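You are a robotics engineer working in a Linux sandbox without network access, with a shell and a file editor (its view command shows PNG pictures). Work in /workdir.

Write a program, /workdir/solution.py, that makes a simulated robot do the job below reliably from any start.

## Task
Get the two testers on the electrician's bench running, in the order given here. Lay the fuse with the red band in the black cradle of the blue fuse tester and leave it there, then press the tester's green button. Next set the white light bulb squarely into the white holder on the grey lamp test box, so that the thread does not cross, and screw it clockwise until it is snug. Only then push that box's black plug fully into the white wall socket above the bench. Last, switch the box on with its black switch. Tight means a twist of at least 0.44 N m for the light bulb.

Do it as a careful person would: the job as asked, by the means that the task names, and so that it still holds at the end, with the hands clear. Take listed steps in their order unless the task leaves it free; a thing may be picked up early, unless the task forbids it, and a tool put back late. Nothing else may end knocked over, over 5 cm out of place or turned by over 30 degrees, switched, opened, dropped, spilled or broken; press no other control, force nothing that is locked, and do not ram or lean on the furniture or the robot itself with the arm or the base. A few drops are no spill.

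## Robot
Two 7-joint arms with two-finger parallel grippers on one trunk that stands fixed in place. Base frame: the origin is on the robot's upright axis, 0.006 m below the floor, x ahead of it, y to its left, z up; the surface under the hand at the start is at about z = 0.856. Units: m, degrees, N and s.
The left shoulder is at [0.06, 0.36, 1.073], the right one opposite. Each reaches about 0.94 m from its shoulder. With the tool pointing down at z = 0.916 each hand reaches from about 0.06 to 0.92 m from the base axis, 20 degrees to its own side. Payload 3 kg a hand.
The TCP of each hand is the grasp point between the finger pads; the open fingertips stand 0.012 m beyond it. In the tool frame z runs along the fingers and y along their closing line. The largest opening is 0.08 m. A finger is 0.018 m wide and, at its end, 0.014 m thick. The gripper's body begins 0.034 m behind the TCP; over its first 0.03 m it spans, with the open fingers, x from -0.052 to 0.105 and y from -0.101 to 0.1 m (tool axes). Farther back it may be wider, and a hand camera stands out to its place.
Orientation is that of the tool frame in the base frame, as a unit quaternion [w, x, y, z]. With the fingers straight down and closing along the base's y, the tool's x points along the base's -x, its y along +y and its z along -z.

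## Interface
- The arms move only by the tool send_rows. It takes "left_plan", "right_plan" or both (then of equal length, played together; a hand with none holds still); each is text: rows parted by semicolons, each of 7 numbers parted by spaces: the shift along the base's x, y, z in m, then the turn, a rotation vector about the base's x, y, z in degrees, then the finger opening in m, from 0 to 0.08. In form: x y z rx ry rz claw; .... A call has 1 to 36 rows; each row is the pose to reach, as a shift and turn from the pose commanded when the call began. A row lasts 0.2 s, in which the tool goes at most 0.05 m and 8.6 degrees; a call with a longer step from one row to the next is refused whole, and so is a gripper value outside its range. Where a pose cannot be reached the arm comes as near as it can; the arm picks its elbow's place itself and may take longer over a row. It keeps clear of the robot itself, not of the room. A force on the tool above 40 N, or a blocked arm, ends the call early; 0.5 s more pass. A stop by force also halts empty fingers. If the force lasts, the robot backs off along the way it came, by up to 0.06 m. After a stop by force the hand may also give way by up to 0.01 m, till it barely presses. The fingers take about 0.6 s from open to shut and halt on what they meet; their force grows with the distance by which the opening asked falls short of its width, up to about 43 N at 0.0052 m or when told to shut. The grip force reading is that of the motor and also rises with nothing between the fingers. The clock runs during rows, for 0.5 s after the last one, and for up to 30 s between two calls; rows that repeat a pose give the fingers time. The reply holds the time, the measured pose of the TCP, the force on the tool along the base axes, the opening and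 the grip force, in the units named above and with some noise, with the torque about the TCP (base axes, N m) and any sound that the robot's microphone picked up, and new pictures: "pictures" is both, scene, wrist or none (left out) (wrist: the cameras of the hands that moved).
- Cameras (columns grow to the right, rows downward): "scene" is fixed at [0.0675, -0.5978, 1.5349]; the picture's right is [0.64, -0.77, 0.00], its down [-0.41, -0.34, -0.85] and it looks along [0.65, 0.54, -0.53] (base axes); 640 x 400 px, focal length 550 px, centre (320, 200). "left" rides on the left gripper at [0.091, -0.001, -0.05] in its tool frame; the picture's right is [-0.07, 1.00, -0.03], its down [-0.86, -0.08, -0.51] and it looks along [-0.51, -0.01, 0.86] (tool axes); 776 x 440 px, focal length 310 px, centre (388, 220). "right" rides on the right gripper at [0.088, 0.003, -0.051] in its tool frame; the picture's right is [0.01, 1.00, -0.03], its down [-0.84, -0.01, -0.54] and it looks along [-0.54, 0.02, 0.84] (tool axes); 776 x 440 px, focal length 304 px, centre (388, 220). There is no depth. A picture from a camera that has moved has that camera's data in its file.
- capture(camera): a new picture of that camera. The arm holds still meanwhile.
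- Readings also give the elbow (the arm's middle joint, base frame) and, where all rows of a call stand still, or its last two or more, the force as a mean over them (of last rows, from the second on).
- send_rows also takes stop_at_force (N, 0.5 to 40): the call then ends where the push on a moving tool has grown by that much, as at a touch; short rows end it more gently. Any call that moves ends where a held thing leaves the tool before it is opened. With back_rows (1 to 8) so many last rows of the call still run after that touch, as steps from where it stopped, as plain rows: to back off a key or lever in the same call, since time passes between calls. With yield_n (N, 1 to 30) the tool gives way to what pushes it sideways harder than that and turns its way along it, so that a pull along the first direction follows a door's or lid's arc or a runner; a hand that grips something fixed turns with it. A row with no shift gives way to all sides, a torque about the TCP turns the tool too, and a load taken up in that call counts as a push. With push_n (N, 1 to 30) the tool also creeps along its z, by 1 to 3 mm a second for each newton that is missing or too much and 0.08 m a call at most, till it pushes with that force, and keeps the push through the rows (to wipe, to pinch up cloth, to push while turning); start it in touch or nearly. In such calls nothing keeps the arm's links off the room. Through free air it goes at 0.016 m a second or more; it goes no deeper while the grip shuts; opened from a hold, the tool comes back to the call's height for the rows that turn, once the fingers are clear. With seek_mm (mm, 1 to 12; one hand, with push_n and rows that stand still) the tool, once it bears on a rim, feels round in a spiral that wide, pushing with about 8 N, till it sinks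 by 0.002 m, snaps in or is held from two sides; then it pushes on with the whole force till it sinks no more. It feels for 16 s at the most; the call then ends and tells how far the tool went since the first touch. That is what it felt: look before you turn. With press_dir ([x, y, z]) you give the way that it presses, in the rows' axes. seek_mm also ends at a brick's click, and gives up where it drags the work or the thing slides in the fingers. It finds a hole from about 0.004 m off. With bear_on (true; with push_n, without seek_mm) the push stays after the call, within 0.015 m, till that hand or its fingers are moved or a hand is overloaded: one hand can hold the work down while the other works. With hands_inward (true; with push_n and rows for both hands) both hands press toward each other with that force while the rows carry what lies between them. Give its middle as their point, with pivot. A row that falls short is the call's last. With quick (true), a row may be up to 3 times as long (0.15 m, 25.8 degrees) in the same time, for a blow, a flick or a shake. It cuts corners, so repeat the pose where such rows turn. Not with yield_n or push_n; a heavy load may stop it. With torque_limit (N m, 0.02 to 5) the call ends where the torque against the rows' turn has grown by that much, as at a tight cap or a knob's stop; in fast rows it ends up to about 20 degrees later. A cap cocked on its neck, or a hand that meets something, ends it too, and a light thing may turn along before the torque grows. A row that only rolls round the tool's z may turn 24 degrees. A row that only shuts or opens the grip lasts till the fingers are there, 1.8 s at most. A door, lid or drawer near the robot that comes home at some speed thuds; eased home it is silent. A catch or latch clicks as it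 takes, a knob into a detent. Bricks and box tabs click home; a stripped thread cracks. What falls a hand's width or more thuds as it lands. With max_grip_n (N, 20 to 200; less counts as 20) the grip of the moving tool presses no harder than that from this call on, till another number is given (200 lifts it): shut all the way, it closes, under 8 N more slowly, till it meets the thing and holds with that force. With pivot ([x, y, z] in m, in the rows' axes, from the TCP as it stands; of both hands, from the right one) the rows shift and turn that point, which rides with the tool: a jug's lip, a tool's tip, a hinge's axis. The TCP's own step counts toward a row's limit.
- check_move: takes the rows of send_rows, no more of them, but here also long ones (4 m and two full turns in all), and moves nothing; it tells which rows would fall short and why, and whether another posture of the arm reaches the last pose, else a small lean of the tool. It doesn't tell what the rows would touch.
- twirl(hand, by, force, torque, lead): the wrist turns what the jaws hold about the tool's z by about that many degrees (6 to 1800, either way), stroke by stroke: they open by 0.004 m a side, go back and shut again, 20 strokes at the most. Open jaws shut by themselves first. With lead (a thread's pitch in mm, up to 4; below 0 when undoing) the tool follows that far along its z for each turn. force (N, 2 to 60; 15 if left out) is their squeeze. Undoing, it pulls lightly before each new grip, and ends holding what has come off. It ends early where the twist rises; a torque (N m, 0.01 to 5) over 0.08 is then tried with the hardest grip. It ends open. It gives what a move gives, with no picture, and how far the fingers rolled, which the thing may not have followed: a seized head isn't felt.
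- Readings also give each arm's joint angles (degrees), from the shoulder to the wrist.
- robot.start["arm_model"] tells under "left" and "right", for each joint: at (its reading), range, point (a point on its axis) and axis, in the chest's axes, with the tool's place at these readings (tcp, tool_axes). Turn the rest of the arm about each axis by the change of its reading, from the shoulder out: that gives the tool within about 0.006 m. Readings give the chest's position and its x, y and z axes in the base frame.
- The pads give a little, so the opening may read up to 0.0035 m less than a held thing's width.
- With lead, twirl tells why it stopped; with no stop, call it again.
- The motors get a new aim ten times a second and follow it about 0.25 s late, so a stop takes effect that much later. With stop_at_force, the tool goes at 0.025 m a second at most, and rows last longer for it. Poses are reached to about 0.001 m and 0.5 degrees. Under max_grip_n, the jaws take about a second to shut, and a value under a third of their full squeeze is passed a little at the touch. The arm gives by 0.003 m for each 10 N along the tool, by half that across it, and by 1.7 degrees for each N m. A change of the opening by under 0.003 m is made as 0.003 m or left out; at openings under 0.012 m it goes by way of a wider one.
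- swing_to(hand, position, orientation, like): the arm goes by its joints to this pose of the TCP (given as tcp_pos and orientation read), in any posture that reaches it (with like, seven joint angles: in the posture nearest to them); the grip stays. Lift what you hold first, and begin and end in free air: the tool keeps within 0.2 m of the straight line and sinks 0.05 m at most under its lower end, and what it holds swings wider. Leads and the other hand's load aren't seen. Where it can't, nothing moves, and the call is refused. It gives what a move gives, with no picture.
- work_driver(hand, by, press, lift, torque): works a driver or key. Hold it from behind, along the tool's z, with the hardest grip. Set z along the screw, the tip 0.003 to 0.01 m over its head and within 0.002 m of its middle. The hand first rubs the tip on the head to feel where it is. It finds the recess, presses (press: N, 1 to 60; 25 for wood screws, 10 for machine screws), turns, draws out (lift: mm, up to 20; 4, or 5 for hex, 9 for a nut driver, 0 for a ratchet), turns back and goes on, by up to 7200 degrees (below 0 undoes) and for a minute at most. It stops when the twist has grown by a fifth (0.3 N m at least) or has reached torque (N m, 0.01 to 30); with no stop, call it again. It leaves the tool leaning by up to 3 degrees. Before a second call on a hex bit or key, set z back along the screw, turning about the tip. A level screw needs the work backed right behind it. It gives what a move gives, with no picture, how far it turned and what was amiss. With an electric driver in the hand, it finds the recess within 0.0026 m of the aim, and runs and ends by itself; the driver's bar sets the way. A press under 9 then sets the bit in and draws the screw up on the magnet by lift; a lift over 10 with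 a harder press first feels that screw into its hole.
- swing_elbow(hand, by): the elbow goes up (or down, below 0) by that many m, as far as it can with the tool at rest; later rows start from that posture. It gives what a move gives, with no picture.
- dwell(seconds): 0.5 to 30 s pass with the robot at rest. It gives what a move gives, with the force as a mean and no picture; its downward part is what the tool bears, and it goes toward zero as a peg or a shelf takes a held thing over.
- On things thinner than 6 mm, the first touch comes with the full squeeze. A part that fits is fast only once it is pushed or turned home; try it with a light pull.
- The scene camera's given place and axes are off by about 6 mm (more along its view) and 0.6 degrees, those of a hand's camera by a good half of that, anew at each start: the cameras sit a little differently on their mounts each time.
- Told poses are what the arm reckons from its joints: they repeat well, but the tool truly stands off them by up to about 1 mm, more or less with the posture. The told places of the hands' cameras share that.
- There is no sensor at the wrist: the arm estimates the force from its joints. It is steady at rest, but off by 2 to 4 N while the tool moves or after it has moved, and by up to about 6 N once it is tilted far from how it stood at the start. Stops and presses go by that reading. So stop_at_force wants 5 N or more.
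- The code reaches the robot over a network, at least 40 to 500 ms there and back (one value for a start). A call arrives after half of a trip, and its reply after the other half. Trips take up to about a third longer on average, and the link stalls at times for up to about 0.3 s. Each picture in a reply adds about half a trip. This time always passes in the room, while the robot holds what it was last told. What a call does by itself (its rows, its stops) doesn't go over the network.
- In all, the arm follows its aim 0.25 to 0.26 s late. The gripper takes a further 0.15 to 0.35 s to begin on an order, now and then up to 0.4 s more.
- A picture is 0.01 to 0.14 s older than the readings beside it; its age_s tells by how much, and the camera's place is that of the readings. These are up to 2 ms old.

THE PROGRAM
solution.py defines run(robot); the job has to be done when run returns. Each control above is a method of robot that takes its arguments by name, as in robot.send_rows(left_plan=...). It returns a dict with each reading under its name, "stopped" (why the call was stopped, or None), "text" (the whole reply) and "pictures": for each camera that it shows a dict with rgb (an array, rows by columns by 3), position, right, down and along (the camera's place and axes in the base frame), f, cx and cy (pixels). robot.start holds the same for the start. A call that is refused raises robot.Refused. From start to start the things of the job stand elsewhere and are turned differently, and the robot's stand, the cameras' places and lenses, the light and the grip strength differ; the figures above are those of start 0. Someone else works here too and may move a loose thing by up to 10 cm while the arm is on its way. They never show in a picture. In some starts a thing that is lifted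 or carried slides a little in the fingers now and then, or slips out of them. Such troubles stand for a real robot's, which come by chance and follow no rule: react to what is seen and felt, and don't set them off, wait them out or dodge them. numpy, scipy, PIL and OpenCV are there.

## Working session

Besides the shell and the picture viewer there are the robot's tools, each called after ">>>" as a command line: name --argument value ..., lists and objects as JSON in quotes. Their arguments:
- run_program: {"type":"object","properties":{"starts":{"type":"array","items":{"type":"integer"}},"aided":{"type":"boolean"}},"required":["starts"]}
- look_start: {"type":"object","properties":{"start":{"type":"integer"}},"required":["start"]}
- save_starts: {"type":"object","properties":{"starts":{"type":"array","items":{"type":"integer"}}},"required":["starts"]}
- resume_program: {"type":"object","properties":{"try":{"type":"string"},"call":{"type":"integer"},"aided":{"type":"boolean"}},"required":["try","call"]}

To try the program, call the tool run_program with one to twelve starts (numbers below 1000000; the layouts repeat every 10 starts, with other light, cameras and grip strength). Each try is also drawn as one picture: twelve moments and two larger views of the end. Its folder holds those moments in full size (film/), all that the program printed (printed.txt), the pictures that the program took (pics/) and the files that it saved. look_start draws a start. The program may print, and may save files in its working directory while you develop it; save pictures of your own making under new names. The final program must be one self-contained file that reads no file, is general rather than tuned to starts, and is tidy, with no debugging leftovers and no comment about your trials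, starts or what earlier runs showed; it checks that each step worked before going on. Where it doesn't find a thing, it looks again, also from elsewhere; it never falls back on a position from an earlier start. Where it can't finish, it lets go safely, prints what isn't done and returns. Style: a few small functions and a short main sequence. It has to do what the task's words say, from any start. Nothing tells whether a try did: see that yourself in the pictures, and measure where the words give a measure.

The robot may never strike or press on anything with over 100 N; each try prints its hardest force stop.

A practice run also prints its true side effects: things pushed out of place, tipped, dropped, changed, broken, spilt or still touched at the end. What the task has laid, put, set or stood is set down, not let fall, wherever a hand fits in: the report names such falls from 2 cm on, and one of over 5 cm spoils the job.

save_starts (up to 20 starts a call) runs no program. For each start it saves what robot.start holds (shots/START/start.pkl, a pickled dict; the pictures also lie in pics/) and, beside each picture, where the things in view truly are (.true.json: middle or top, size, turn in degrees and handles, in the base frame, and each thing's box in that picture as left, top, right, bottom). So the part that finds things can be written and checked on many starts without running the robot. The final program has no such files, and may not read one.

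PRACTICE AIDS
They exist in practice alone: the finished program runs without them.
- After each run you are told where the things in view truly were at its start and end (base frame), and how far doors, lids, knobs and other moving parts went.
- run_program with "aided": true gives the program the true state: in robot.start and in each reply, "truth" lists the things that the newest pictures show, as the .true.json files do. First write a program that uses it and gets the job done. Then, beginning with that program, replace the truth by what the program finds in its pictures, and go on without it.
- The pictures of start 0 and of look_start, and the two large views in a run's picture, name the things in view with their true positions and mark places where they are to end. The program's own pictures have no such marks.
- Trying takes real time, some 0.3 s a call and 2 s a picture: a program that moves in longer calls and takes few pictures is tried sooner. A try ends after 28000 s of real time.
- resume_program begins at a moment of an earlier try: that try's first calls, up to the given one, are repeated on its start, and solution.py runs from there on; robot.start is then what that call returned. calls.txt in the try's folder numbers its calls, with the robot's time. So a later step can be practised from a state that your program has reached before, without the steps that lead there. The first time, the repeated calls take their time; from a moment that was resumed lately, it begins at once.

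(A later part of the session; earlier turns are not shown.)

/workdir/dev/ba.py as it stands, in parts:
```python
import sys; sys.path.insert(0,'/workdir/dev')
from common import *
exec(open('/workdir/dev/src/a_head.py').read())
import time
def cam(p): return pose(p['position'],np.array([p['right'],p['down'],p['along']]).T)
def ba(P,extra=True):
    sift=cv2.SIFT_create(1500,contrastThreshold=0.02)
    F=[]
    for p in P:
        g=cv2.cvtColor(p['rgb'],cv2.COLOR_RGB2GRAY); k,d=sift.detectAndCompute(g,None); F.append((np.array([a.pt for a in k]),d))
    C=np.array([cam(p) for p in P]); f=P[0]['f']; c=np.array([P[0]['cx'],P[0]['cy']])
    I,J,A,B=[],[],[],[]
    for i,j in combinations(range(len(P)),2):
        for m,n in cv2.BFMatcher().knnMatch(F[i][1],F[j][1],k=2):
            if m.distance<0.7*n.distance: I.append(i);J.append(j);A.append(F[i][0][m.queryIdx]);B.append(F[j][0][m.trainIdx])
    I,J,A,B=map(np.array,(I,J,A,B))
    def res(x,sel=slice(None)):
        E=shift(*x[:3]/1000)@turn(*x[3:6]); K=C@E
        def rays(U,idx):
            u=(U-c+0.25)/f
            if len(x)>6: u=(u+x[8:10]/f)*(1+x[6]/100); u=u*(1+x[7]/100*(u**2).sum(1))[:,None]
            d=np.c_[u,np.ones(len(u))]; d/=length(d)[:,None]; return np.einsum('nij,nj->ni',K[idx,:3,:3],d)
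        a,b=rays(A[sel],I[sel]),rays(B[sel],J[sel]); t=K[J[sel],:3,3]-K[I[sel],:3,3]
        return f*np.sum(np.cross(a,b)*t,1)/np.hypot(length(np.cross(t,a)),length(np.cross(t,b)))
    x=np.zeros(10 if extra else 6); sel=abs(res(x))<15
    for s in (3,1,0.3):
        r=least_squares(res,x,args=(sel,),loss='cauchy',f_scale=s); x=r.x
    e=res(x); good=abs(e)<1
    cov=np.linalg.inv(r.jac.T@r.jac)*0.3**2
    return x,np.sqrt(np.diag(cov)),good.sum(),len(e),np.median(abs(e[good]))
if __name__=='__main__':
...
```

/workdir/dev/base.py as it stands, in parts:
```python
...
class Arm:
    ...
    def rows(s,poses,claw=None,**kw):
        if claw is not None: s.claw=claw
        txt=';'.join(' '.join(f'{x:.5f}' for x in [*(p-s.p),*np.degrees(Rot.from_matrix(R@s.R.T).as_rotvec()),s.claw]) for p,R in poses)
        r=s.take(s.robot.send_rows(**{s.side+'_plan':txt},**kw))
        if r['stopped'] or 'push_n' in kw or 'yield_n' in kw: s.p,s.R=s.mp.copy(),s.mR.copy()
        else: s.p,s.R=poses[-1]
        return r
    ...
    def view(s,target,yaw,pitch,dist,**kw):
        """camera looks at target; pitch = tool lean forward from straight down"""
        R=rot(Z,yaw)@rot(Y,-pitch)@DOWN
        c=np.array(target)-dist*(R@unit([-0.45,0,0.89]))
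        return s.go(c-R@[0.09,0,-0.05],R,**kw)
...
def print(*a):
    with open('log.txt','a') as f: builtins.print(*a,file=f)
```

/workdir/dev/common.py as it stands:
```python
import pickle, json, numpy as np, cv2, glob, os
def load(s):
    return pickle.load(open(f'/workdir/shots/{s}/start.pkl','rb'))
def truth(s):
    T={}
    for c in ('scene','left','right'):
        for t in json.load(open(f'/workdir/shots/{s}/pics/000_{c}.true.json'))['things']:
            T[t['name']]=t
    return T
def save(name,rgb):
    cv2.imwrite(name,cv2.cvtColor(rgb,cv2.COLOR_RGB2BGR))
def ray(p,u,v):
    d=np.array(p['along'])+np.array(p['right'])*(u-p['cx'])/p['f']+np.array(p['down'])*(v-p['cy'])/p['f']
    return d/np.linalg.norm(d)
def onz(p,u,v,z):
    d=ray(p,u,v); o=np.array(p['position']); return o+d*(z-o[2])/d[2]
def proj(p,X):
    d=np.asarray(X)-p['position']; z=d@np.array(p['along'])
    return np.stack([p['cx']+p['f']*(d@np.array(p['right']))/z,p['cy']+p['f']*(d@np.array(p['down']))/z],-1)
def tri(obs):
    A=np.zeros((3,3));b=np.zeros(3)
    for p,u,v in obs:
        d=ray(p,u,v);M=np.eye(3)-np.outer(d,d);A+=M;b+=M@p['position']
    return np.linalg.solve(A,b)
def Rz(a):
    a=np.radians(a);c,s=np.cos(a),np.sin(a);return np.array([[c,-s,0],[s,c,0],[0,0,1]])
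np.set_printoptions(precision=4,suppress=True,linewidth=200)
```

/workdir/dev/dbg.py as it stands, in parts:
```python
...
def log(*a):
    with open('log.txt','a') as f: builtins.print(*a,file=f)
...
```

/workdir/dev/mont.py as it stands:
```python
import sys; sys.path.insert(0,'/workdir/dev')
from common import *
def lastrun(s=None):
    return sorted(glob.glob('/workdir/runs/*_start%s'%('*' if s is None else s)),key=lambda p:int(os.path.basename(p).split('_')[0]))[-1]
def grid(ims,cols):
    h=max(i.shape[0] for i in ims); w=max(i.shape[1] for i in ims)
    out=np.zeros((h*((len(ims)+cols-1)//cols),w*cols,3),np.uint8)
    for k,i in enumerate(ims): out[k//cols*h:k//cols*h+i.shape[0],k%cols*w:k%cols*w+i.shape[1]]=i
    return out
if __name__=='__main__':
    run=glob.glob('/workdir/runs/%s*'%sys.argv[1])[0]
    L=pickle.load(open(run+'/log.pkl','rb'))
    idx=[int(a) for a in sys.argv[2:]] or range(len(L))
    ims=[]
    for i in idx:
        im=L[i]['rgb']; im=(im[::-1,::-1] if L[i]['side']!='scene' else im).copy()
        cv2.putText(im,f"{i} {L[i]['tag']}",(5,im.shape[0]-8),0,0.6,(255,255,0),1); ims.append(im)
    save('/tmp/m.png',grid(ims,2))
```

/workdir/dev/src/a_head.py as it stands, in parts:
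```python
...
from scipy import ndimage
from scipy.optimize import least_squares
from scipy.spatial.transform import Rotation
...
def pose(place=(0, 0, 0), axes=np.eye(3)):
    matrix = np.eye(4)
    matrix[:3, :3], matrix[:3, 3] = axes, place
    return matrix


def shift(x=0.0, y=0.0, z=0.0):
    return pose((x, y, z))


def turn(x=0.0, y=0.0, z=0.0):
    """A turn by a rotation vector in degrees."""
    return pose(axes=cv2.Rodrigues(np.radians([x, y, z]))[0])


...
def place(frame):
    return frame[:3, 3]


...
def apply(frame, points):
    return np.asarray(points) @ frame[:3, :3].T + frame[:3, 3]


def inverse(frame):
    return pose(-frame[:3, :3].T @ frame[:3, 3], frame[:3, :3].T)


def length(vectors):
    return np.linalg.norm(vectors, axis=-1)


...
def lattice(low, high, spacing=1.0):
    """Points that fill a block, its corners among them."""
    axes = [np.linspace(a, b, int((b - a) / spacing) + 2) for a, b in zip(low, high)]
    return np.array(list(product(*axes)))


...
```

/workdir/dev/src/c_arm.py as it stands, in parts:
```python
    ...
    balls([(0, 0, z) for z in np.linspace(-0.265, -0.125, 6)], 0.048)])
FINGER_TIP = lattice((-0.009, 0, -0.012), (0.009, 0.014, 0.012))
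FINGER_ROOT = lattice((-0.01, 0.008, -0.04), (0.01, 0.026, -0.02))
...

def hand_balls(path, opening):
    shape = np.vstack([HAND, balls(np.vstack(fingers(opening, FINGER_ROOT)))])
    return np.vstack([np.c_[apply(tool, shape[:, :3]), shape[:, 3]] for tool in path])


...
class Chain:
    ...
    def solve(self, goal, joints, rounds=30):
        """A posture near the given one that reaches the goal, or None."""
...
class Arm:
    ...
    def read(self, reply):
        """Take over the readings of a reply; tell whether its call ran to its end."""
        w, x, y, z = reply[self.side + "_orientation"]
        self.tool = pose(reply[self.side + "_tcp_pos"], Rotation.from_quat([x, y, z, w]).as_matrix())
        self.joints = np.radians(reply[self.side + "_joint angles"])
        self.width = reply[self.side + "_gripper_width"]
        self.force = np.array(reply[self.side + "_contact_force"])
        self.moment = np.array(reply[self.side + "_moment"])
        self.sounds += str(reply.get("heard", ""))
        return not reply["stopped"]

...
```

View /tmp/m.png

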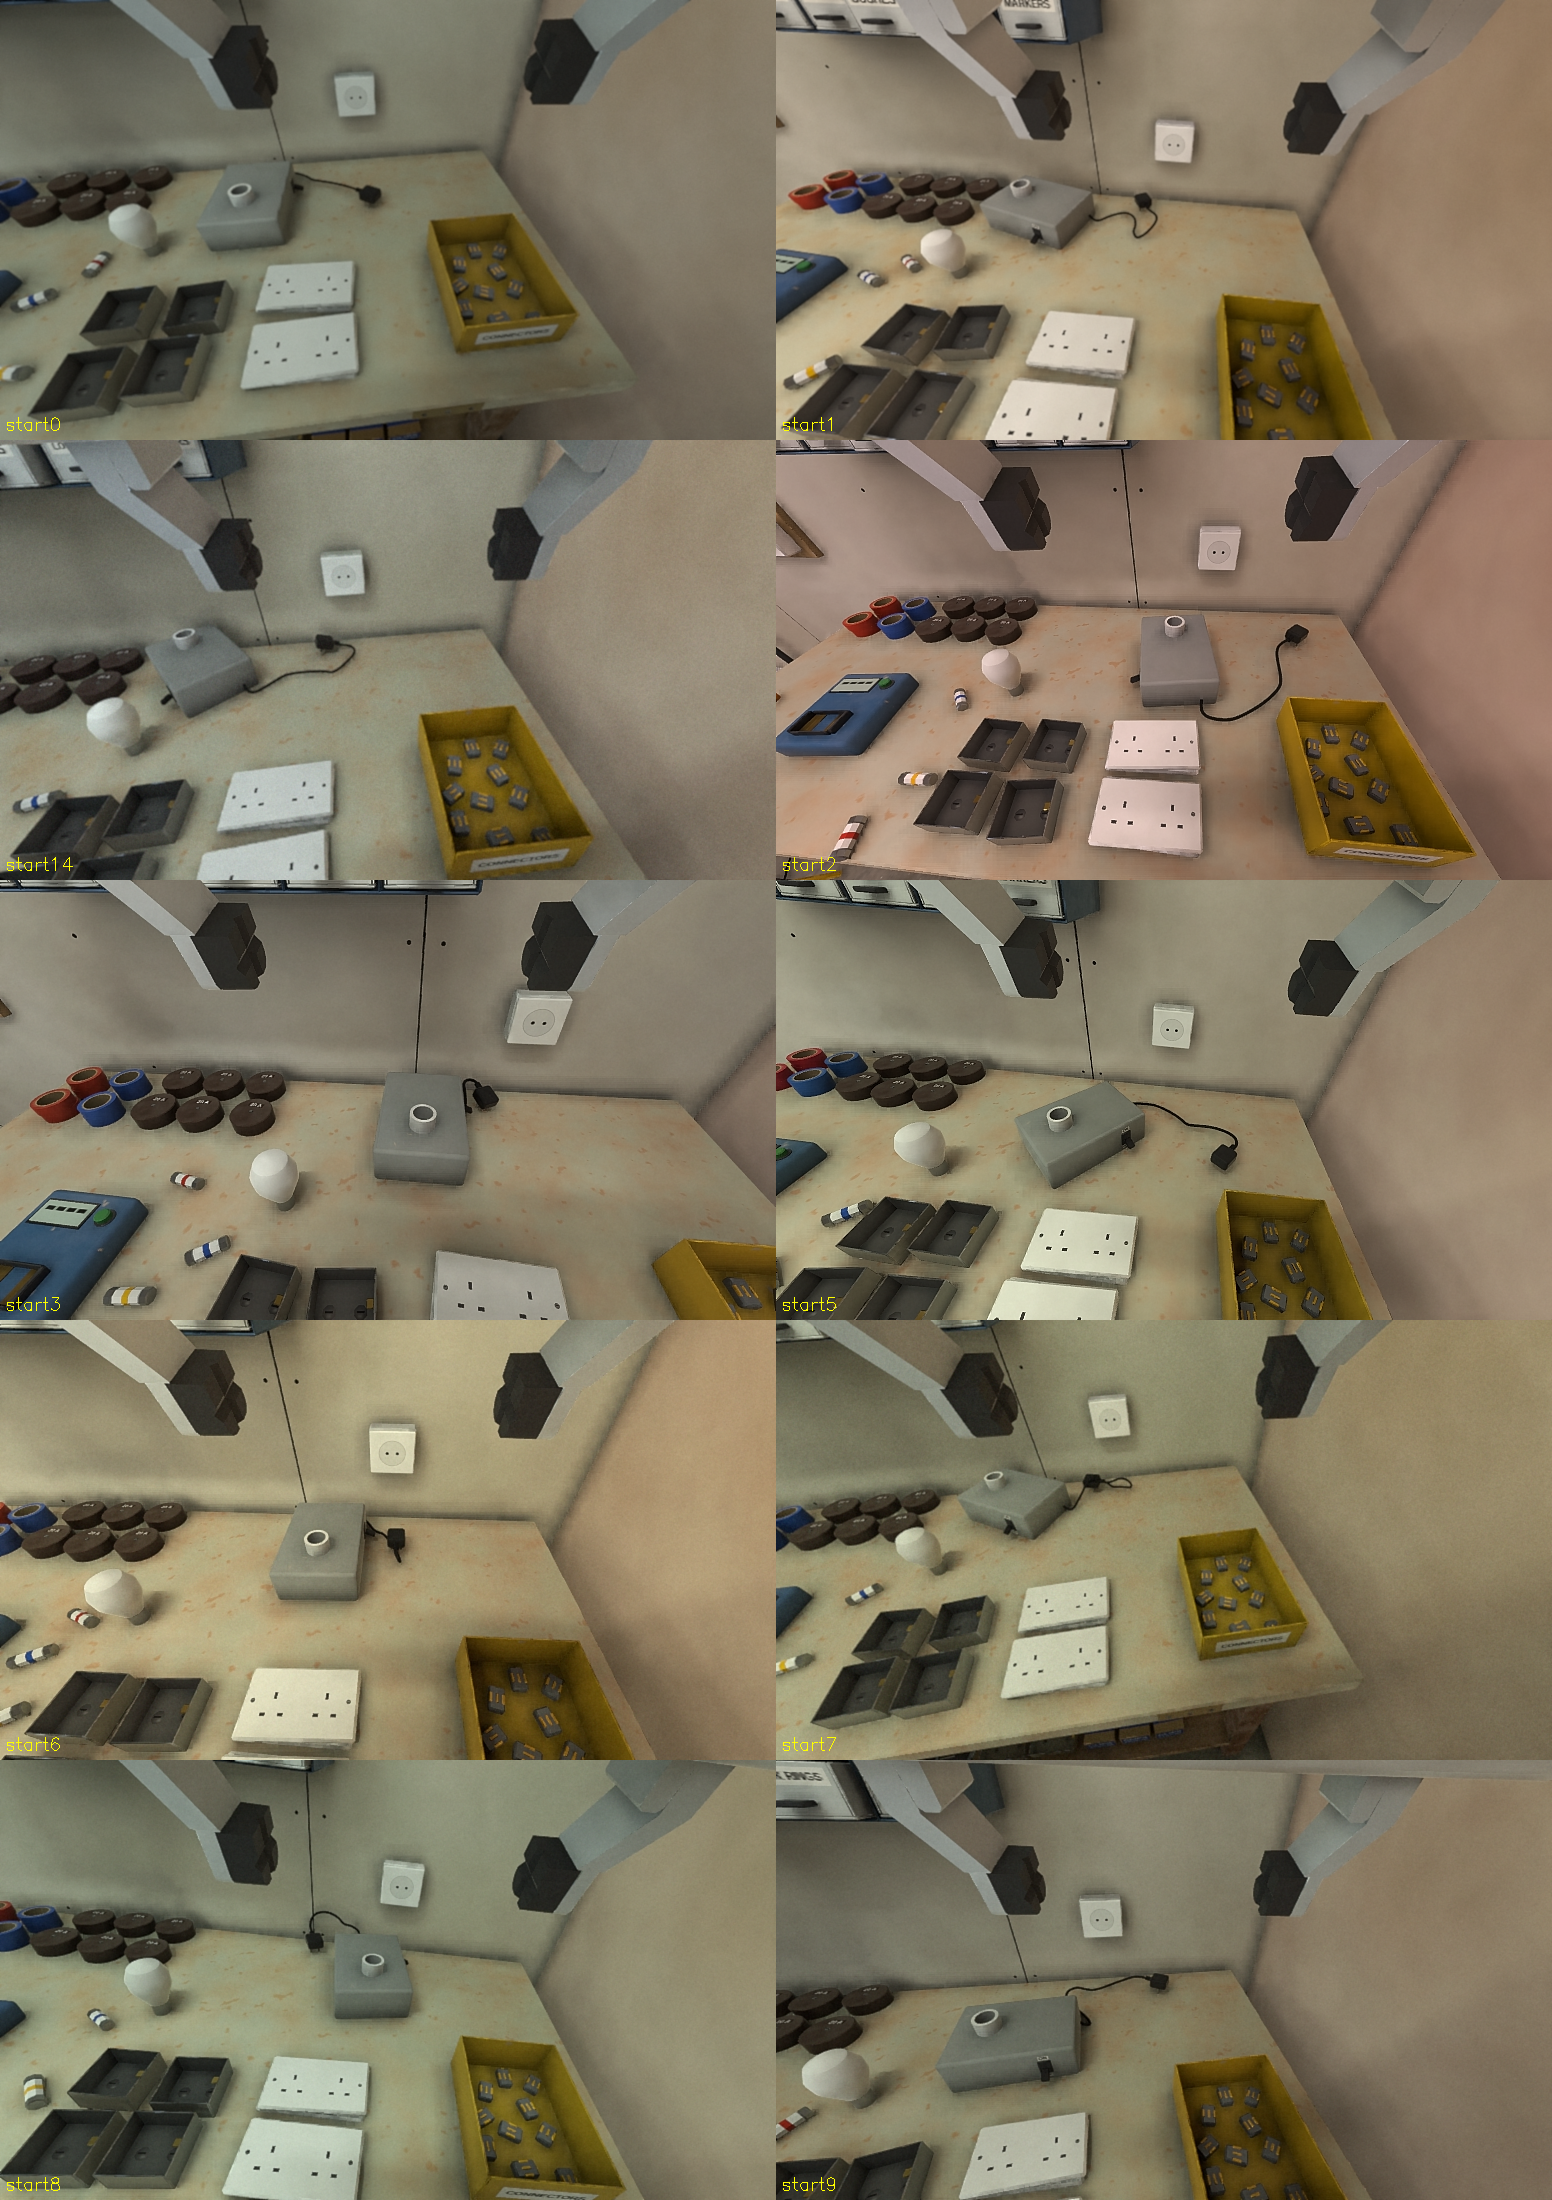

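```bash
cd /workdir
python3 - <<'E'
import sys; sys.path.insert(0,'dev')
from mont import *
ims=[]
for d,side in (('015_start2','right'),('015_start5','right'),('015_start1','right'),('014_start4','left')):
    L=pickle.load(open('runs/'+d+'/log.pkl','rb'))
    im=np.median([p['rgb'] for p in L if p['side']==side],0)[::-1,::-1]
    im=(255*(im/255)**0.6).astype(np.uint8)
    ims.append(cv2.resize(im[0:165,180:600],None,fx=3.6,fy=3.6,interpolation=cv2.INTER_CUBIC))
save('/tmp/m.png',grid(ims[:3],1))
E
```

```text
(no output)
```

View /tmp/m.png

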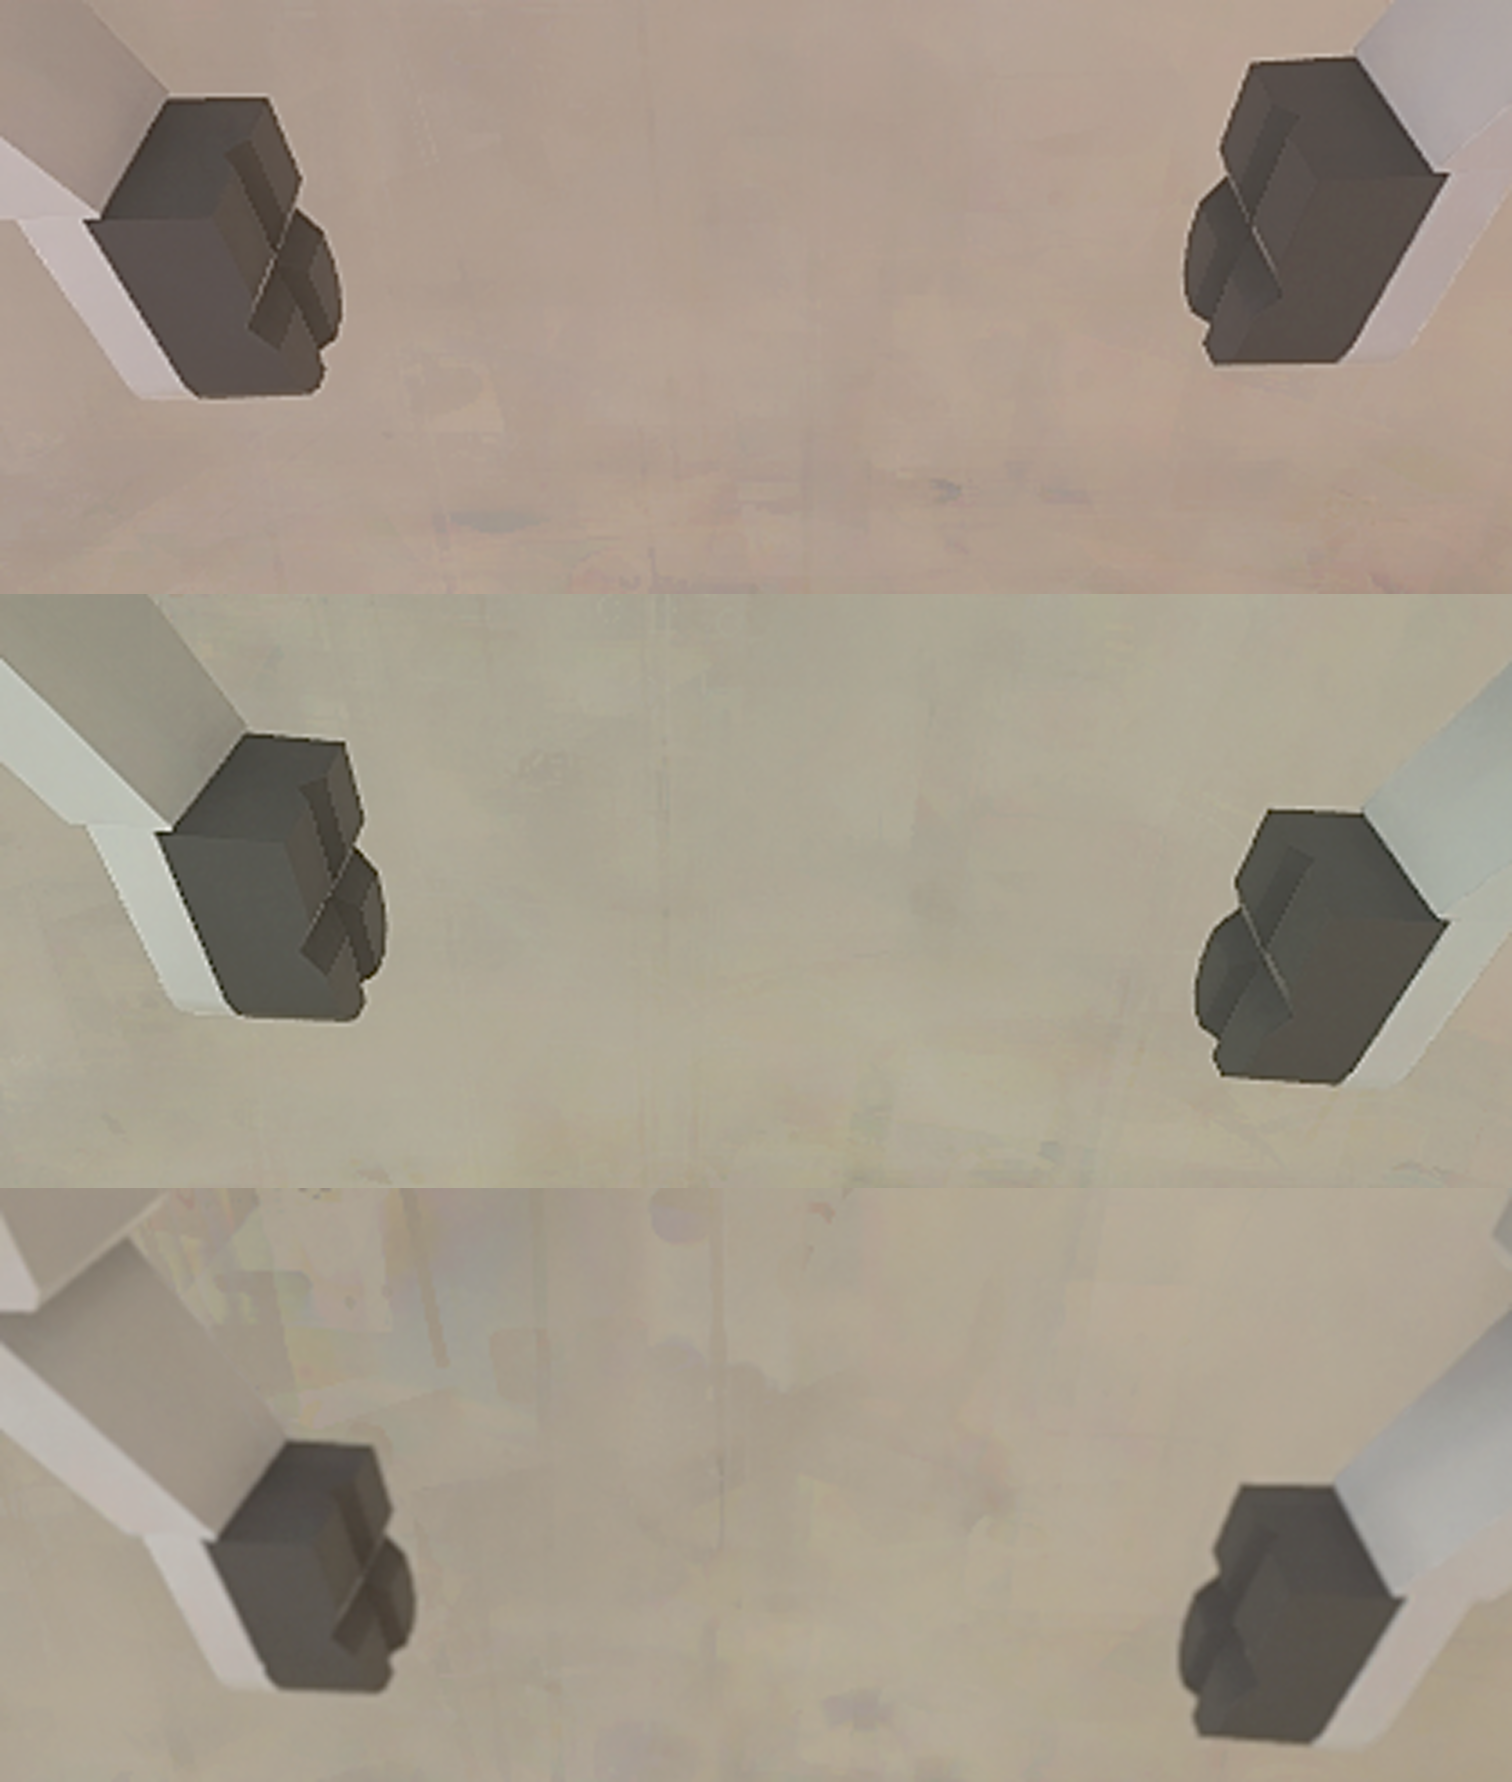

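```bash
cd /workdir && cat > dev/src/b_vision.py <<'E'
# ---------------------------------------------------------------- vision

LIGHT, RED, BLUE = np.eye(3)
FINGER_TIP = lattice((-0.009, 0, -0.012), (0.009, 0.014, 0.012))
FINGER_ROOT = lattice((-0.01, 0.008, -0.04), (0.01, 0.026, -0.02))
Match = namedtuple("Match", "evidence support frame")


def fingers(opening, shape):
    one = shape + (0, opening / 2, 0)
    return [one, one * (1, -1, 1)]


class View:
    """A picture as three tints: brightness, red against green, and blue against yellow."""

    def __init__(self, picture, camera):
        self.camera, self.focal = camera, picture["f"]
        self.centre = np.array([picture["cx"], picture["cy"]]) - 0.5
        red, green, blue = np.moveaxis(picture["rgb"] / np.median(picture["rgb"][::4, ::4], axis=(0, 1)), 2, 0)
        light = (red + green + blue) / 3
        colours = np.dstack([red - green, blue - (red + green) / 2]) / (light[..., None] + 0.15)
        self.tints = np.float32(np.dstack([cv2.GaussianBlur(light, (0, 0), 0.6), cv2.GaussianBlur(colours, (0, 0), 1)]))

    def project(self, points):
        local = apply(inverse(self.camera), points)
        return self.centre + self.focal * local[..., :2] / np.maximum(local[..., 2:], 0.01)

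    def sample(self, pixels):
        """The tints at an n x m array of pixels; NaN where nothing is seen."""
        return cv2.remap(self.tints, np.float32(pixels), None, cv2.INTER_LINEAR, borderValue=(np.nan,) * 3)

    def hide(self, points):
        cv2.fillConvexPoly(self.tints, cv2.convexHull(np.int32(self.project(points))), (np.nan,) * 3)


def part(points, tint, spacing=0.002, bare=lambda normal: True):
    """Samples along the edges of a convex part that stands out from its surround by the tint.

    A sample holds its place, the edge's direction, the normals of the faces on either side
    (zero for a face that isn't bare), the tint and a weight.
    """
    hull, samples = ConvexHull(points), []
    normals = np.array([normal * bare(normal) for normal in hull.equations[:, :3]])
    for face, corner in product(np.flatnonzero(normals.any(1)), range(3)):
        inner, start, end = points[np.roll(hull.simplices[face], -corner)]
        normal, beyond = normals[face], normals[hull.neighbors[face, corner]]
        if normal @ beyond < 0.9999:
            along = (end - start) * np.sign(np.cross(end - start, normal) @ (start - inner))
            count = int(length(along) / spacing) + 1
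            samples += [np.r_[start + (end - start) * (n + 0.5) / count, along, normal, beyond, tint,
                              length(along) / spacing / count] for n in range(count)]
    return np.array(samples)


class Shape:
    """A thing's looks: its parts, and the convex body that may hide some of them."""

    def __init__(self, body, *parts):
        self.planes = ConvexHull(body).equations + (0, 0, 0, 0.0005)
        self.samples = np.vstack(parts)

    def outline(self, eye):
        """The samples on the parts' outlines that show from a place."""
        sight = eye - self.samples[:, :3]
        front, beyond = (np.sum(self.samples[:, n:n + 3] * sight, 1) > 0 for n in (6, 9))
        samples = self.samples[front & ~beyond]
        start, end = (points @ self.planes[:, :3].T + self.planes[:, 3] for points in (samples[:, :3], eye))
        crossing = start / (start - end + 1e-12)
        return samples[np.where(start > end, crossing, 0).max(1) >= np.where(start > end, 1, crossing).min(1)]

    def edges(self, frame, view, reach):
        """Look for edges up to reach pixels beside the outline.

        Gives for each sample: how its outline moves with the six freedoms of the frame,
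        the edge's offset, the edge's strength (0 to 1) and the sample's weight.
        """
        camera = inverse(frame) @ view.camera
        samples = self.outline(place(camera))
        points, rays = samples[:, :3], samples[:, :3] - place(camera)
        outward = np.cross(rays, samples[:, 3:6])
        outward /= length(outward @ camera[:3, :2])[:, None]
        motion = outward * (view.focal / (rays @ camera[:3, 2]))[:, None]
        steps = np.arange(-reach - 1.5, reach + 1.6, 0.5)
        pixels = view.project(apply(frame, points))[:, None] + steps[:, None] * (outward @ camera[:3, :2])[:, None]
        profiles = np.sum(view.sample(pixels) * samples[:, None, 12:15], 2)
        seen = np.isfinite(profiles).all(1)
        drops = profiles[seen, :-4] - profiles[seen, 4:]
        before, drop, after, steps = drops[:, :-2], drops[:, 1:-1], drops[:, 2:], steps[3:-3]
        peaks = np.where((drop > before) & (drop >= after), np.maximum(drop, 0), 0)
        offsets = steps + 0.25 * (after - before) / np.maximum(2 * drop - before - after, 1e-6) * (peaks > 0)
        best = np.arange(len(drop)), np.argmax(np.tanh(peaks / 2) / (1 + (steps / reach) ** 2), 1)
        return np.c_[motion, np.cross(points, motion)][seen], offsets[best], np.minimum(peaks[best], 1), samples[seen, 15]

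    def fit(self, frame, views, slack, reaches=(10, 7, 5, 3, 3, 2, 2)):
        """Move the frame until the outline lies on edges; slack (mm, degrees) is its freedom along its axes."""
        slack, moved = np.r_[np.divide(slack[:3], 1000), np.radians(slack[3:])], np.zeros(6)
        for reach in reaches:
            motion, offsets, strengths, weights = map(
                np.concatenate, zip(*(self.edges(frame, view, reach) for view in views)))
            motion, step = motion * slack, np.zeros(6)
            for scale in (reach, reach / 2, reach / 3):
                trust = weights * strengths / (1 + ((offsets - motion @ step) / scale) ** 2) ** 2 / 2
                step = np.linalg.solve((motion.T * trust) @ motion + np.eye(6), (motion.T * trust) @ offsets - moved)
            frame, moved = frame @ shift(*step[:3]) @ turn(*np.degrees(step[3:])), moved + step
        agreement = weights @ (strengths / (1 + offsets ** 4))
        return Match(agreement - 0.5 * weights.sum(), agreement / (weights.sum() + 3), frame)


E
sed -i 's/^from scipy.optimize import least_squares$/from scipy.spatial import ConvexHull/' dev/src/a_head.py
sed -i 's/^import time$/import time\nfrom scipy.optimize import least_squares/' dev/ba.py
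python3 - <<'E'
s=open('/workdir/dev/src/c_arm.py').read()
a=s.index('FINGER_TIP ='); b=s.index('def hand_balls')
open('/workdir/dev/src/c_arm.py','w').write(s[:a]+'\n\n'+s[b:])
s=open('/workdir/dev/ba.py').read()
s=s.replace("k,d=sift.detectAndCompute(g,None)","k,d=sift.detectAndCompute(g,fmask(p))")
s=s.replace("def ba(","""def toolof(p):
    r=p['reply'];s=p['side'];w,x,y,z=r[s+'_orientation'];return pose(r[s+'_tcp_pos'],Rotation.from_quat([x,y,z,w]).as_matrix())
def fmask(p):
    m=np.full(p['rgb'].shape[:2],255,np.uint8);T=toolof(p)
    for sg in(1,-1): cv2.fillConvexPoly(m,cv2.convexHull(np.int32(proj(p,apply(T,lattice((-.015,.035,-.06),(.015,.07,.017))*(1,sg,1))))),0)
    m[-25:]=0
    return m
def ba(""")
open('/workdir/dev/ba.py','w').write(s)
E
cat > dev/vis.py <<'E'
import sys; sys.path.insert(0,'/workdir/dev')
from ba import *
from mont import grid
for _f in sorted(glob.glob('/workdir/dev/src/b*.py')): exec(open(_f).read())
RUNS=sorted(glob.glob('/workdir/runs/015*'))
def logof(d): return pickle.load(open(d+'/log.pkl','rb'))
def errof(d,side):
    x=pickle.load(open(d+'/err.pkl','rb'))[side]; return shift(*x[:3]/1000)@turn(*x[3:6])
def viewof(p,E,hide=True):
    v=View(p,cam(p)@E); v.rgb=p['rgb']; v.tool=toolof(p); w=p['reply'][p['side']+'_gripper_width']
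    if hide:
        for f in fingers(w-0.002,np.vstack([FINGER_TIP*1.15,FINGER_ROOT*1.15])): v.hide(apply(v.tool,f))
    return v
def overlay(v,shape,frame,size=380,pad=1.3,gamma=0.7,txt='',draw=True):
    s=shape.outline(place(inverse(frame)@v.camera)); px=v.project(apply(frame,s[:,:3]))
    c=(px.min(0)+px.max(0))/2; h=max((px.max(0)-px.min(0)).max()/2*pad,12); k=size/(2*h)
    M=np.array([[-k,0,size/2+k*c[0]],[0,-k,size/2+k*c[1]]])
    im=cv2.warpAffine((255*(v.rgb/255)**gamma).astype(np.uint8),M,(size,size),flags=cv2.INTER_CUBIC)
    if draw:
        for q in px@M[:,:2].T+M[:,2]: cv2.circle(im,tuple(int(a) for a in np.clip(q*16,-1e6,1e6)),12,(0,255,0),-1,cv2.LINE_AA,4)
    cv2.putText(im,txt,(3,14),0,0.45,(255,255,0),1)
    return im
def diff(A,B):
    D=inverse(A)@B; return np.r_[place(D)*1000,Rotation.from_matrix(D[:3,:3]).as_rotvec(degrees=True)]
E
python3 - <<'E'
import sys; sys.path.insert(0,'dev')
from vis import *
pad=lattice((-.0088,0,-.0072),(.0088,.0085,.0112))
ims=[];rows=[]
for d in RUNS:
    L=logof(d); out={}
    for side in('left','right'):
        P=[p for p in L if p['side']==side]; x,s,g,n,m=ba(P,False); out[side]=x
    pickle.dump(out,open(d+'/err.pkl','wb'))
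    for side in('left','right'):
        P=[p for p in L if p['side']==side][:6]; V=[viewof(p,errof(d,side),False) for p in P]
        for v in V: v.camera=inverse(v.tool)@v.camera
        f=fingers(0.08,pad); S=Shape(f[0],*(part(q,-8*LIGHT,0.001) for q in f))
        m=S.fit(np.eye(4),V,(10,10,10,2,0,2)); e=diff(np.eye(4),m.frame); rows.append(e)
        print(d[18:],side[0],out[side].round(2),'pad',e.round(2),round(m.support,2))
        ims.append(overlay(V[0],S,m.frame,1500,1.05)[530:970])
print(np.mean(rows,0),np.std(rows,0))
save('/tmp/m.png',grid(ims[6:8],1))
E
```

```text
start0 l [-0.14  2.71  3.15 -0.05 -0.01  0.07] pad [ 53.22 -46.76  88.44  -1.11  -0.58   1.4 ] 0.08
start0 r [ 0.49 -0.12  4.09 -0.31 -0.16 -0.13] pad [-31.62  22.71  17.72  -4.33   0.09  -5.16] 0.04
start1 l [-1.38  0.7  -2.91 -0.41 -0.07  0.27] pad [16.73  6.14 15.46 -4.91  0.14 -2.99] 0.07
start1 r [ 0.62  2.58 -1.68 -0.38 -0.25 -0.12] pad [416.71 419.92 -99.17  11.55  16.69   7.55] 0.0
start14 l [ 2.3  -1.29  4.02  0.36 -0.06  0.  ] pad [-35.66  90.06 100.12 -82.24  25.35  15.65] 0.06
start14 r [-1.67  1.61 -3.01  0.    0.08 -0.5 ] pad [-105.78  -15.39  158.07   32.53   -5.8    11.85] 0.06
start2 l [ 0.22 -0.06  2.99  0.33 -0.19 -0.15] pad [ 11.89 -32.26  -0.58   0.41   1.63   4.56] 0.08
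start2 r [ 3.8   0.11  5.01  0.1  -0.14 -0.1 ] pad [ 159.62  181.25 -177.32    0.02   -0.66    0.01] 0.0
start3 l [ 0.8   5.41  3.77 -0.44  0.53 -0.27] pad [ 20.47 -29.56  -8.82 -10.92  -0.94  -7.62] 0.06
start3 r [ 1.01 -1.1   0.96  0.15  0.09 -0.13] pad [ 81.89 -41.16 -41.4   -2.13  -1.39 -14.1 ] 0.06
start5 l [-2.02  1.93 -0.73  0.18 -0.25 -0.25] pad [ 49.69  27.2  -18.33  14.48  -1.61  30.4 ] 0.08
start5 r [ 3.45  0.16  5.38  0.17 -0.01 -0.04] pad [ 25.94 -50.07  14.83  -5.34   1.28  -9.33] 0.06
start6 l [-3.66  0.56  5.06 -0.3  -0.03 -0.21] pad [-91.97 187.22  67.44   8.56  -5.18  -2.61] 0.08
start6 r [-0.08  1.2   5.1  -0.23  0.2   0.15] pad [ 618.96 1113.12 -370.11   -2.83   -6.56    1.24] 0.0
start7 l [-1.73  1.45  2.62  0.04  0.39  0.29] pad [ -6.7  -58.93 -64.04  -1.88  -6.87  -0.01] 0.0
start7 r [-0.18  0.14  3.25 -0.28  0.29 -0.08] pad [ 33.23 -17.39 -28.67   0.38  -2.44  -0.23] 0.0
start8 l [-3.94  1.97 -0.89 -0.05 -0.15 -0.34] pad [ 53.78 -41.03 -24.27  -7.52   1.21 -20.29] 0.06
start8 r [ 0.33  2.43  1.96 -0.14  0.13 -0.05] pad [ 113.4  -210.48  -42.87    0.      0.      0.  ] 0.0
start9 l [ 2.15  2.08  3.34 -0.3   0.24  0.04] pad [-54.98 251.9   48.5   -2.81 -17.99  -9.09] 0.04
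start9 r [-1.11 -1.17 -2.49 -0.14  0.23 -0.34] pad [  23.25 -126.2     7.76   -5.42   -0.48  -21.62] 0.07
[ 67.6038  81.5128 -17.8628  -3.1759  -0.2054  -1.0204] [165.339  273.6303 107.6852  20.4183   8.4038  11.6577]
```

View /tmp/m.png

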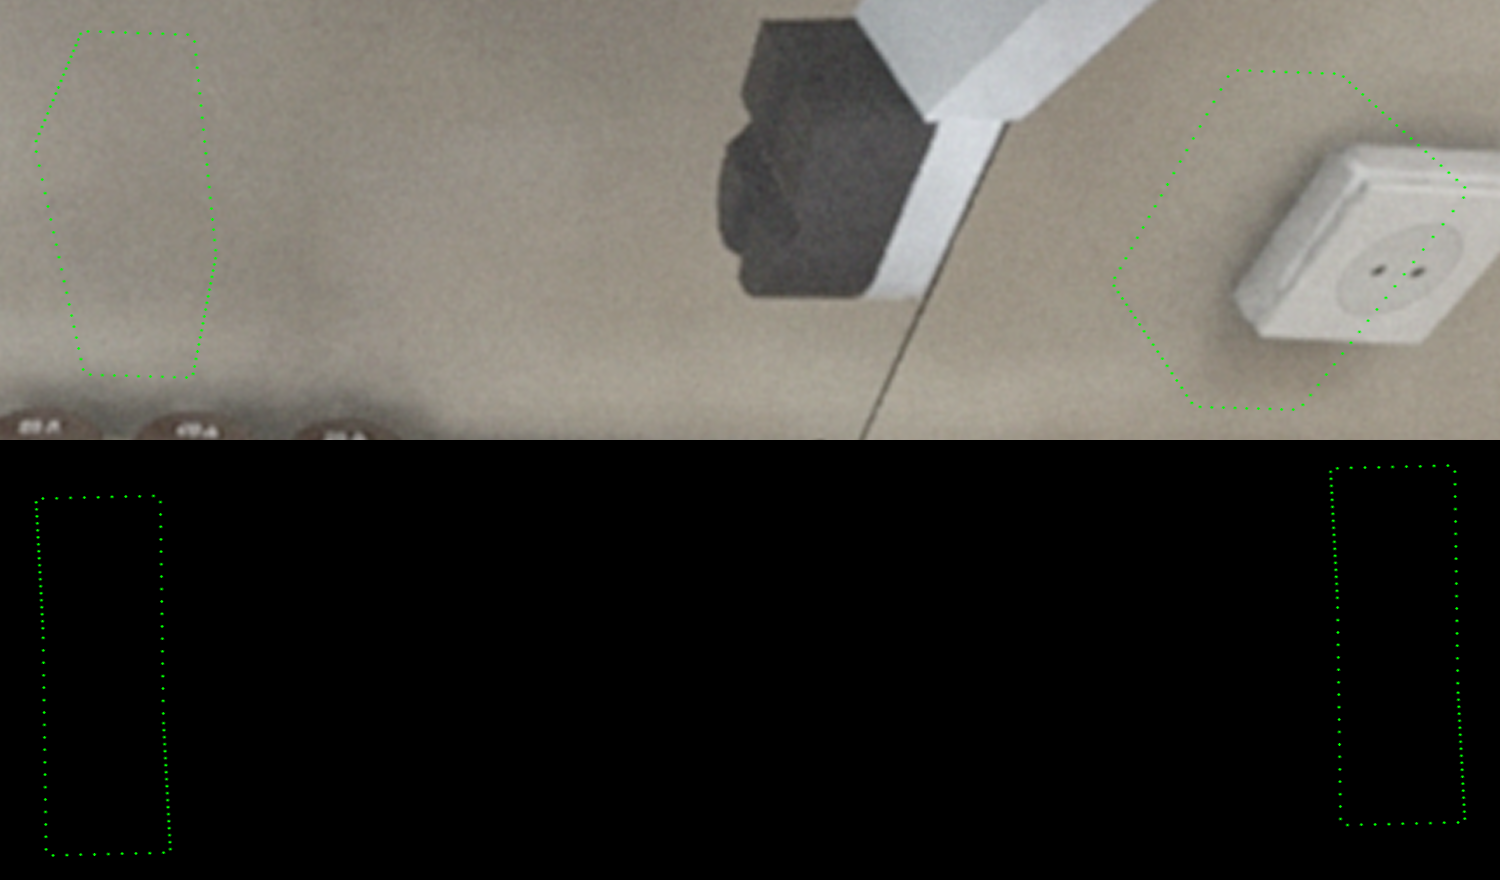

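```bash
cd /workdir && python3 - <<'E'
s=open('dev/src/b_vision.py').read()
s=s.replace("""            frame, moved = frame @ shift(*step[:3]) @ turn(*np.degrees(step[3:])), moved + step
""","""            moved, step = moved + step, step * slack
            frame = frame @ shift(*step[:3]) @ turn(*np.degrees(step[3:]))
""")
open('dev/src/b_vision.py','w').write(s)
s=open('dev/ba.py').read()
a=s.index("    for s in (3,1,0.3)"); b=s.index("    return x,np.sqrt")
s=s[:a]+"""    for s in [4]*5+[2]*5+[1]*8+[0.6]*12:
        e=res(x,sel); Jm=np.array([(res(x+1e-3*d,sel)-e)/1e-3 for d in np.eye(len(x))]).T; w=1/(1+(e/s)**2)**2
        H=(Jm.T*w)@Jm; x=x-np.linalg.solve(H,(Jm.T*w)@e)
    e=res(x); good=abs(e)<1
    cov=np.linalg.inv(H)*0.3**2
"""+s[b:]
open('dev/ba.py','w').write(s)
E
cat > /tmp/t.py <<'E'
import sys; sys.path.insert(0,'dev')
from vis import *
pad=lattice((-.0088,0,-.0072),(.0088,.0085,.0112))
ims=[];rows=[]
for d in RUNS:
    L=logof(d); out={}
    for side in('left','right'):
        P=[p for p in L if p['side']==side]; x,s,g,n,m=ba(P,False); out[side]=x
    pickle.dump(out,open(d+'/err.pkl','wb'))
    for side in('left','right'):
        y=ba([p for p in L if p['side']==side and 'survey' in p['tag']],False)[0]
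        P=[p for p in L if p['side']==side][:6]; V=[viewof(p,errof(d,side),False) for p in P]
        for v in V: v.camera=inverse(v.tool)@v.camera
        f=fingers(0.08,pad); S=Shape(f[0],*(part(q,-8*LIGHT,0.001) for q in f))
        m=S.fit(np.eye(4),V,(10,10,10,2,0,2)); e=diff(np.eye(4),m.frame); rows.append(e)
        print(d[18:],side[0],out[side].round(1),(y-out[side]).round(1),'pad',e.round(2),round(m.support,2))
        ims.append(overlay(V[0],S,m.frame,1500,1.05)[530:970])
print(np.mean(rows,0),np.std(rows,0))
save('/tmp/m.png',grid(ims[6:8],1))
E
python3 /tmp/t.py
```

```text
start0 l [-0.2  0.7  3.2 -0.3 -0.   0.1] [-0.  -0.2 -2.  -0.1  0.  -0. ] pad [ 3.05  0.38  1.79  0.35  0.   -0.01] 0.41
start0 r [ 0.6 -0.2  4.  -0.3 -0.2 -0.1] [ 0.1  0.1  0.8  0.  -0.   0.1] pad [ 1.83 -0.53  0.67 -0.09  0.   -0.53] 0.35
start1 l [-1.3  0.7 -2.9 -0.4 -0.1  0.3] [-0.7  0.9  0.2  0.2  0.1 -0.1] pad [ 1.26 -0.01  1.96  0.33 -0.    0.2 ] 0.42
start1 r [ 0.6  2.6 -1.7 -0.4 -0.2 -0.1] [ 0.1 -0.2 -0.4 -0.  -0.  -0. ] pad [ 0.97 -0.2   2.14 -0.05  0.   -0.06] 0.47
start14 l [ 2.3 -1.3  4.1  0.4 -0.1  0. ] [ 0.1  0.3  0.7  0.1 -0.   0.1] pad [ 0.5   0.01  1.55 -0.14  0.   -0.65] 0.45
start14 r [-1.7  1.6 -3.   0.   0.1 -0.5] [ 0.4 -0.4  0.8  0.1 -0.1  0.1] pad [ 0.35 -0.32  1.17 -0.21 -0.   -0.42] 0.44
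start2 l [ 0.2 -0.1  3.   0.3 -0.2 -0.1] [ 0.1  0.7  0.4  0.1 -0.   0. ] pad [ 1.45 -0.06  1.43 -0.2  -0.    0.  ] 0.38
start2 r [ 3.8  0.1  5.   0.1 -0.1 -0.1] [-3.1 -0.8 -0.8 -0.2  0.5 -0.3] pad [1.44 0.33 0.86 0.23 0.   0.07] 0.39
start3 l [ 0.8  5.4  3.8 -0.4  0.5 -0.3] [-0.5  0.1  1.1  0.1  0.1 -0.2] pad [ 0.96 -0.17  0.82 -0.22  0.   -0.29] 0.4
start3 r [ 1.  -1.2  1.   0.1  0.1 -0.1] [-0.3  0.9 -0.6  0.1  0.  -0. ] pad [ 0.79  0.1   1.32 -0.03 -0.    0.04] 0.42
start5 l [-2.   1.9 -0.7  0.2 -0.2 -0.3] [-0.5 -0.3  0.4 -0.   0.1  0.1] pad [ 1.15  0.12  1.79 -0.09  0.   -0.21] 0.42
start5 r [ 3.6  0.2  5.4  0.2 -0.  -0. ] [-1.   1.9  0.9  0.3  0.2 -0.1] pad [1.33 0.57 1.43 0.3  0.   0.32] 0.45
start6 l [-3.7  0.6  5.1 -0.3 -0.  -0.2] [ 1.  -1.7 -0.2 -0.3 -0.1 -0.1] pad [ 1.    0.23  0.97  0.05  0.   -0.05] 0.31
start6 r [-0.1  1.3  5.  -0.2  0.2  0.2] [-2.4 -0.8 -1.7 -0.2  0.4 -0.3] pad [ 1.42 -0.38  1.91 -0.3  -0.   -0.53] 0.41
start7 l [-1.7  1.5  2.6  0.   0.4  0.3] [ 0.4  0.2 -0.3  0.  -0.   0. ] pad [ 0.55  0.06  2.25 -0.29 -0.   -0.4 ] 0.41
start7 r [-0.4 -0.2  3.3 -0.3  0.3 -0.1] [ 0.2 -0.4  0.3 -0.1 -0.   0.1] pad [ 1.55  0.22  1.68  0.24 -0.    0.49] 0.43
start8 l [-4.   2.  -0.9 -0.1 -0.1 -0.3] [ 1.7 -1.4 -1.9 -0.3 -0.3 -0. ] pad [ 1.17 -0.03  1.84 -0.22  0.   -0.03] 0.4
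start8 r [ 0.4  2.8  2.3 -0.1  0.1 -0.1] [-0.4 -2.9 -3.9 -0.5  0.6 -0.4] pad [-2.31 -2.01  0.13 -0.17 -0.03 -1.99] 0.16
start9 l [ 2.2  2.1  3.3 -0.3  0.2  0. ] [ 0.  -0.   0.4 -0.  -0.   0.1] pad [ 1.11 -0.01  1.83  0.09  0.    0.27] 0.4
start9 r [-1.1 -1.2 -2.6 -0.1  0.2 -0.3] [ 0.1 -0.   0.7 -0.1  0.1 -0.2] pad [ 1.35 -0.21  2.4   0.3   0.    0.71] 0.45
[ 1.0453 -0.0953  1.497  -0.0054 -0.0007 -0.1539] [0.9475 0.5099 0.5681 0.2177 0.0058 0.5432]
```

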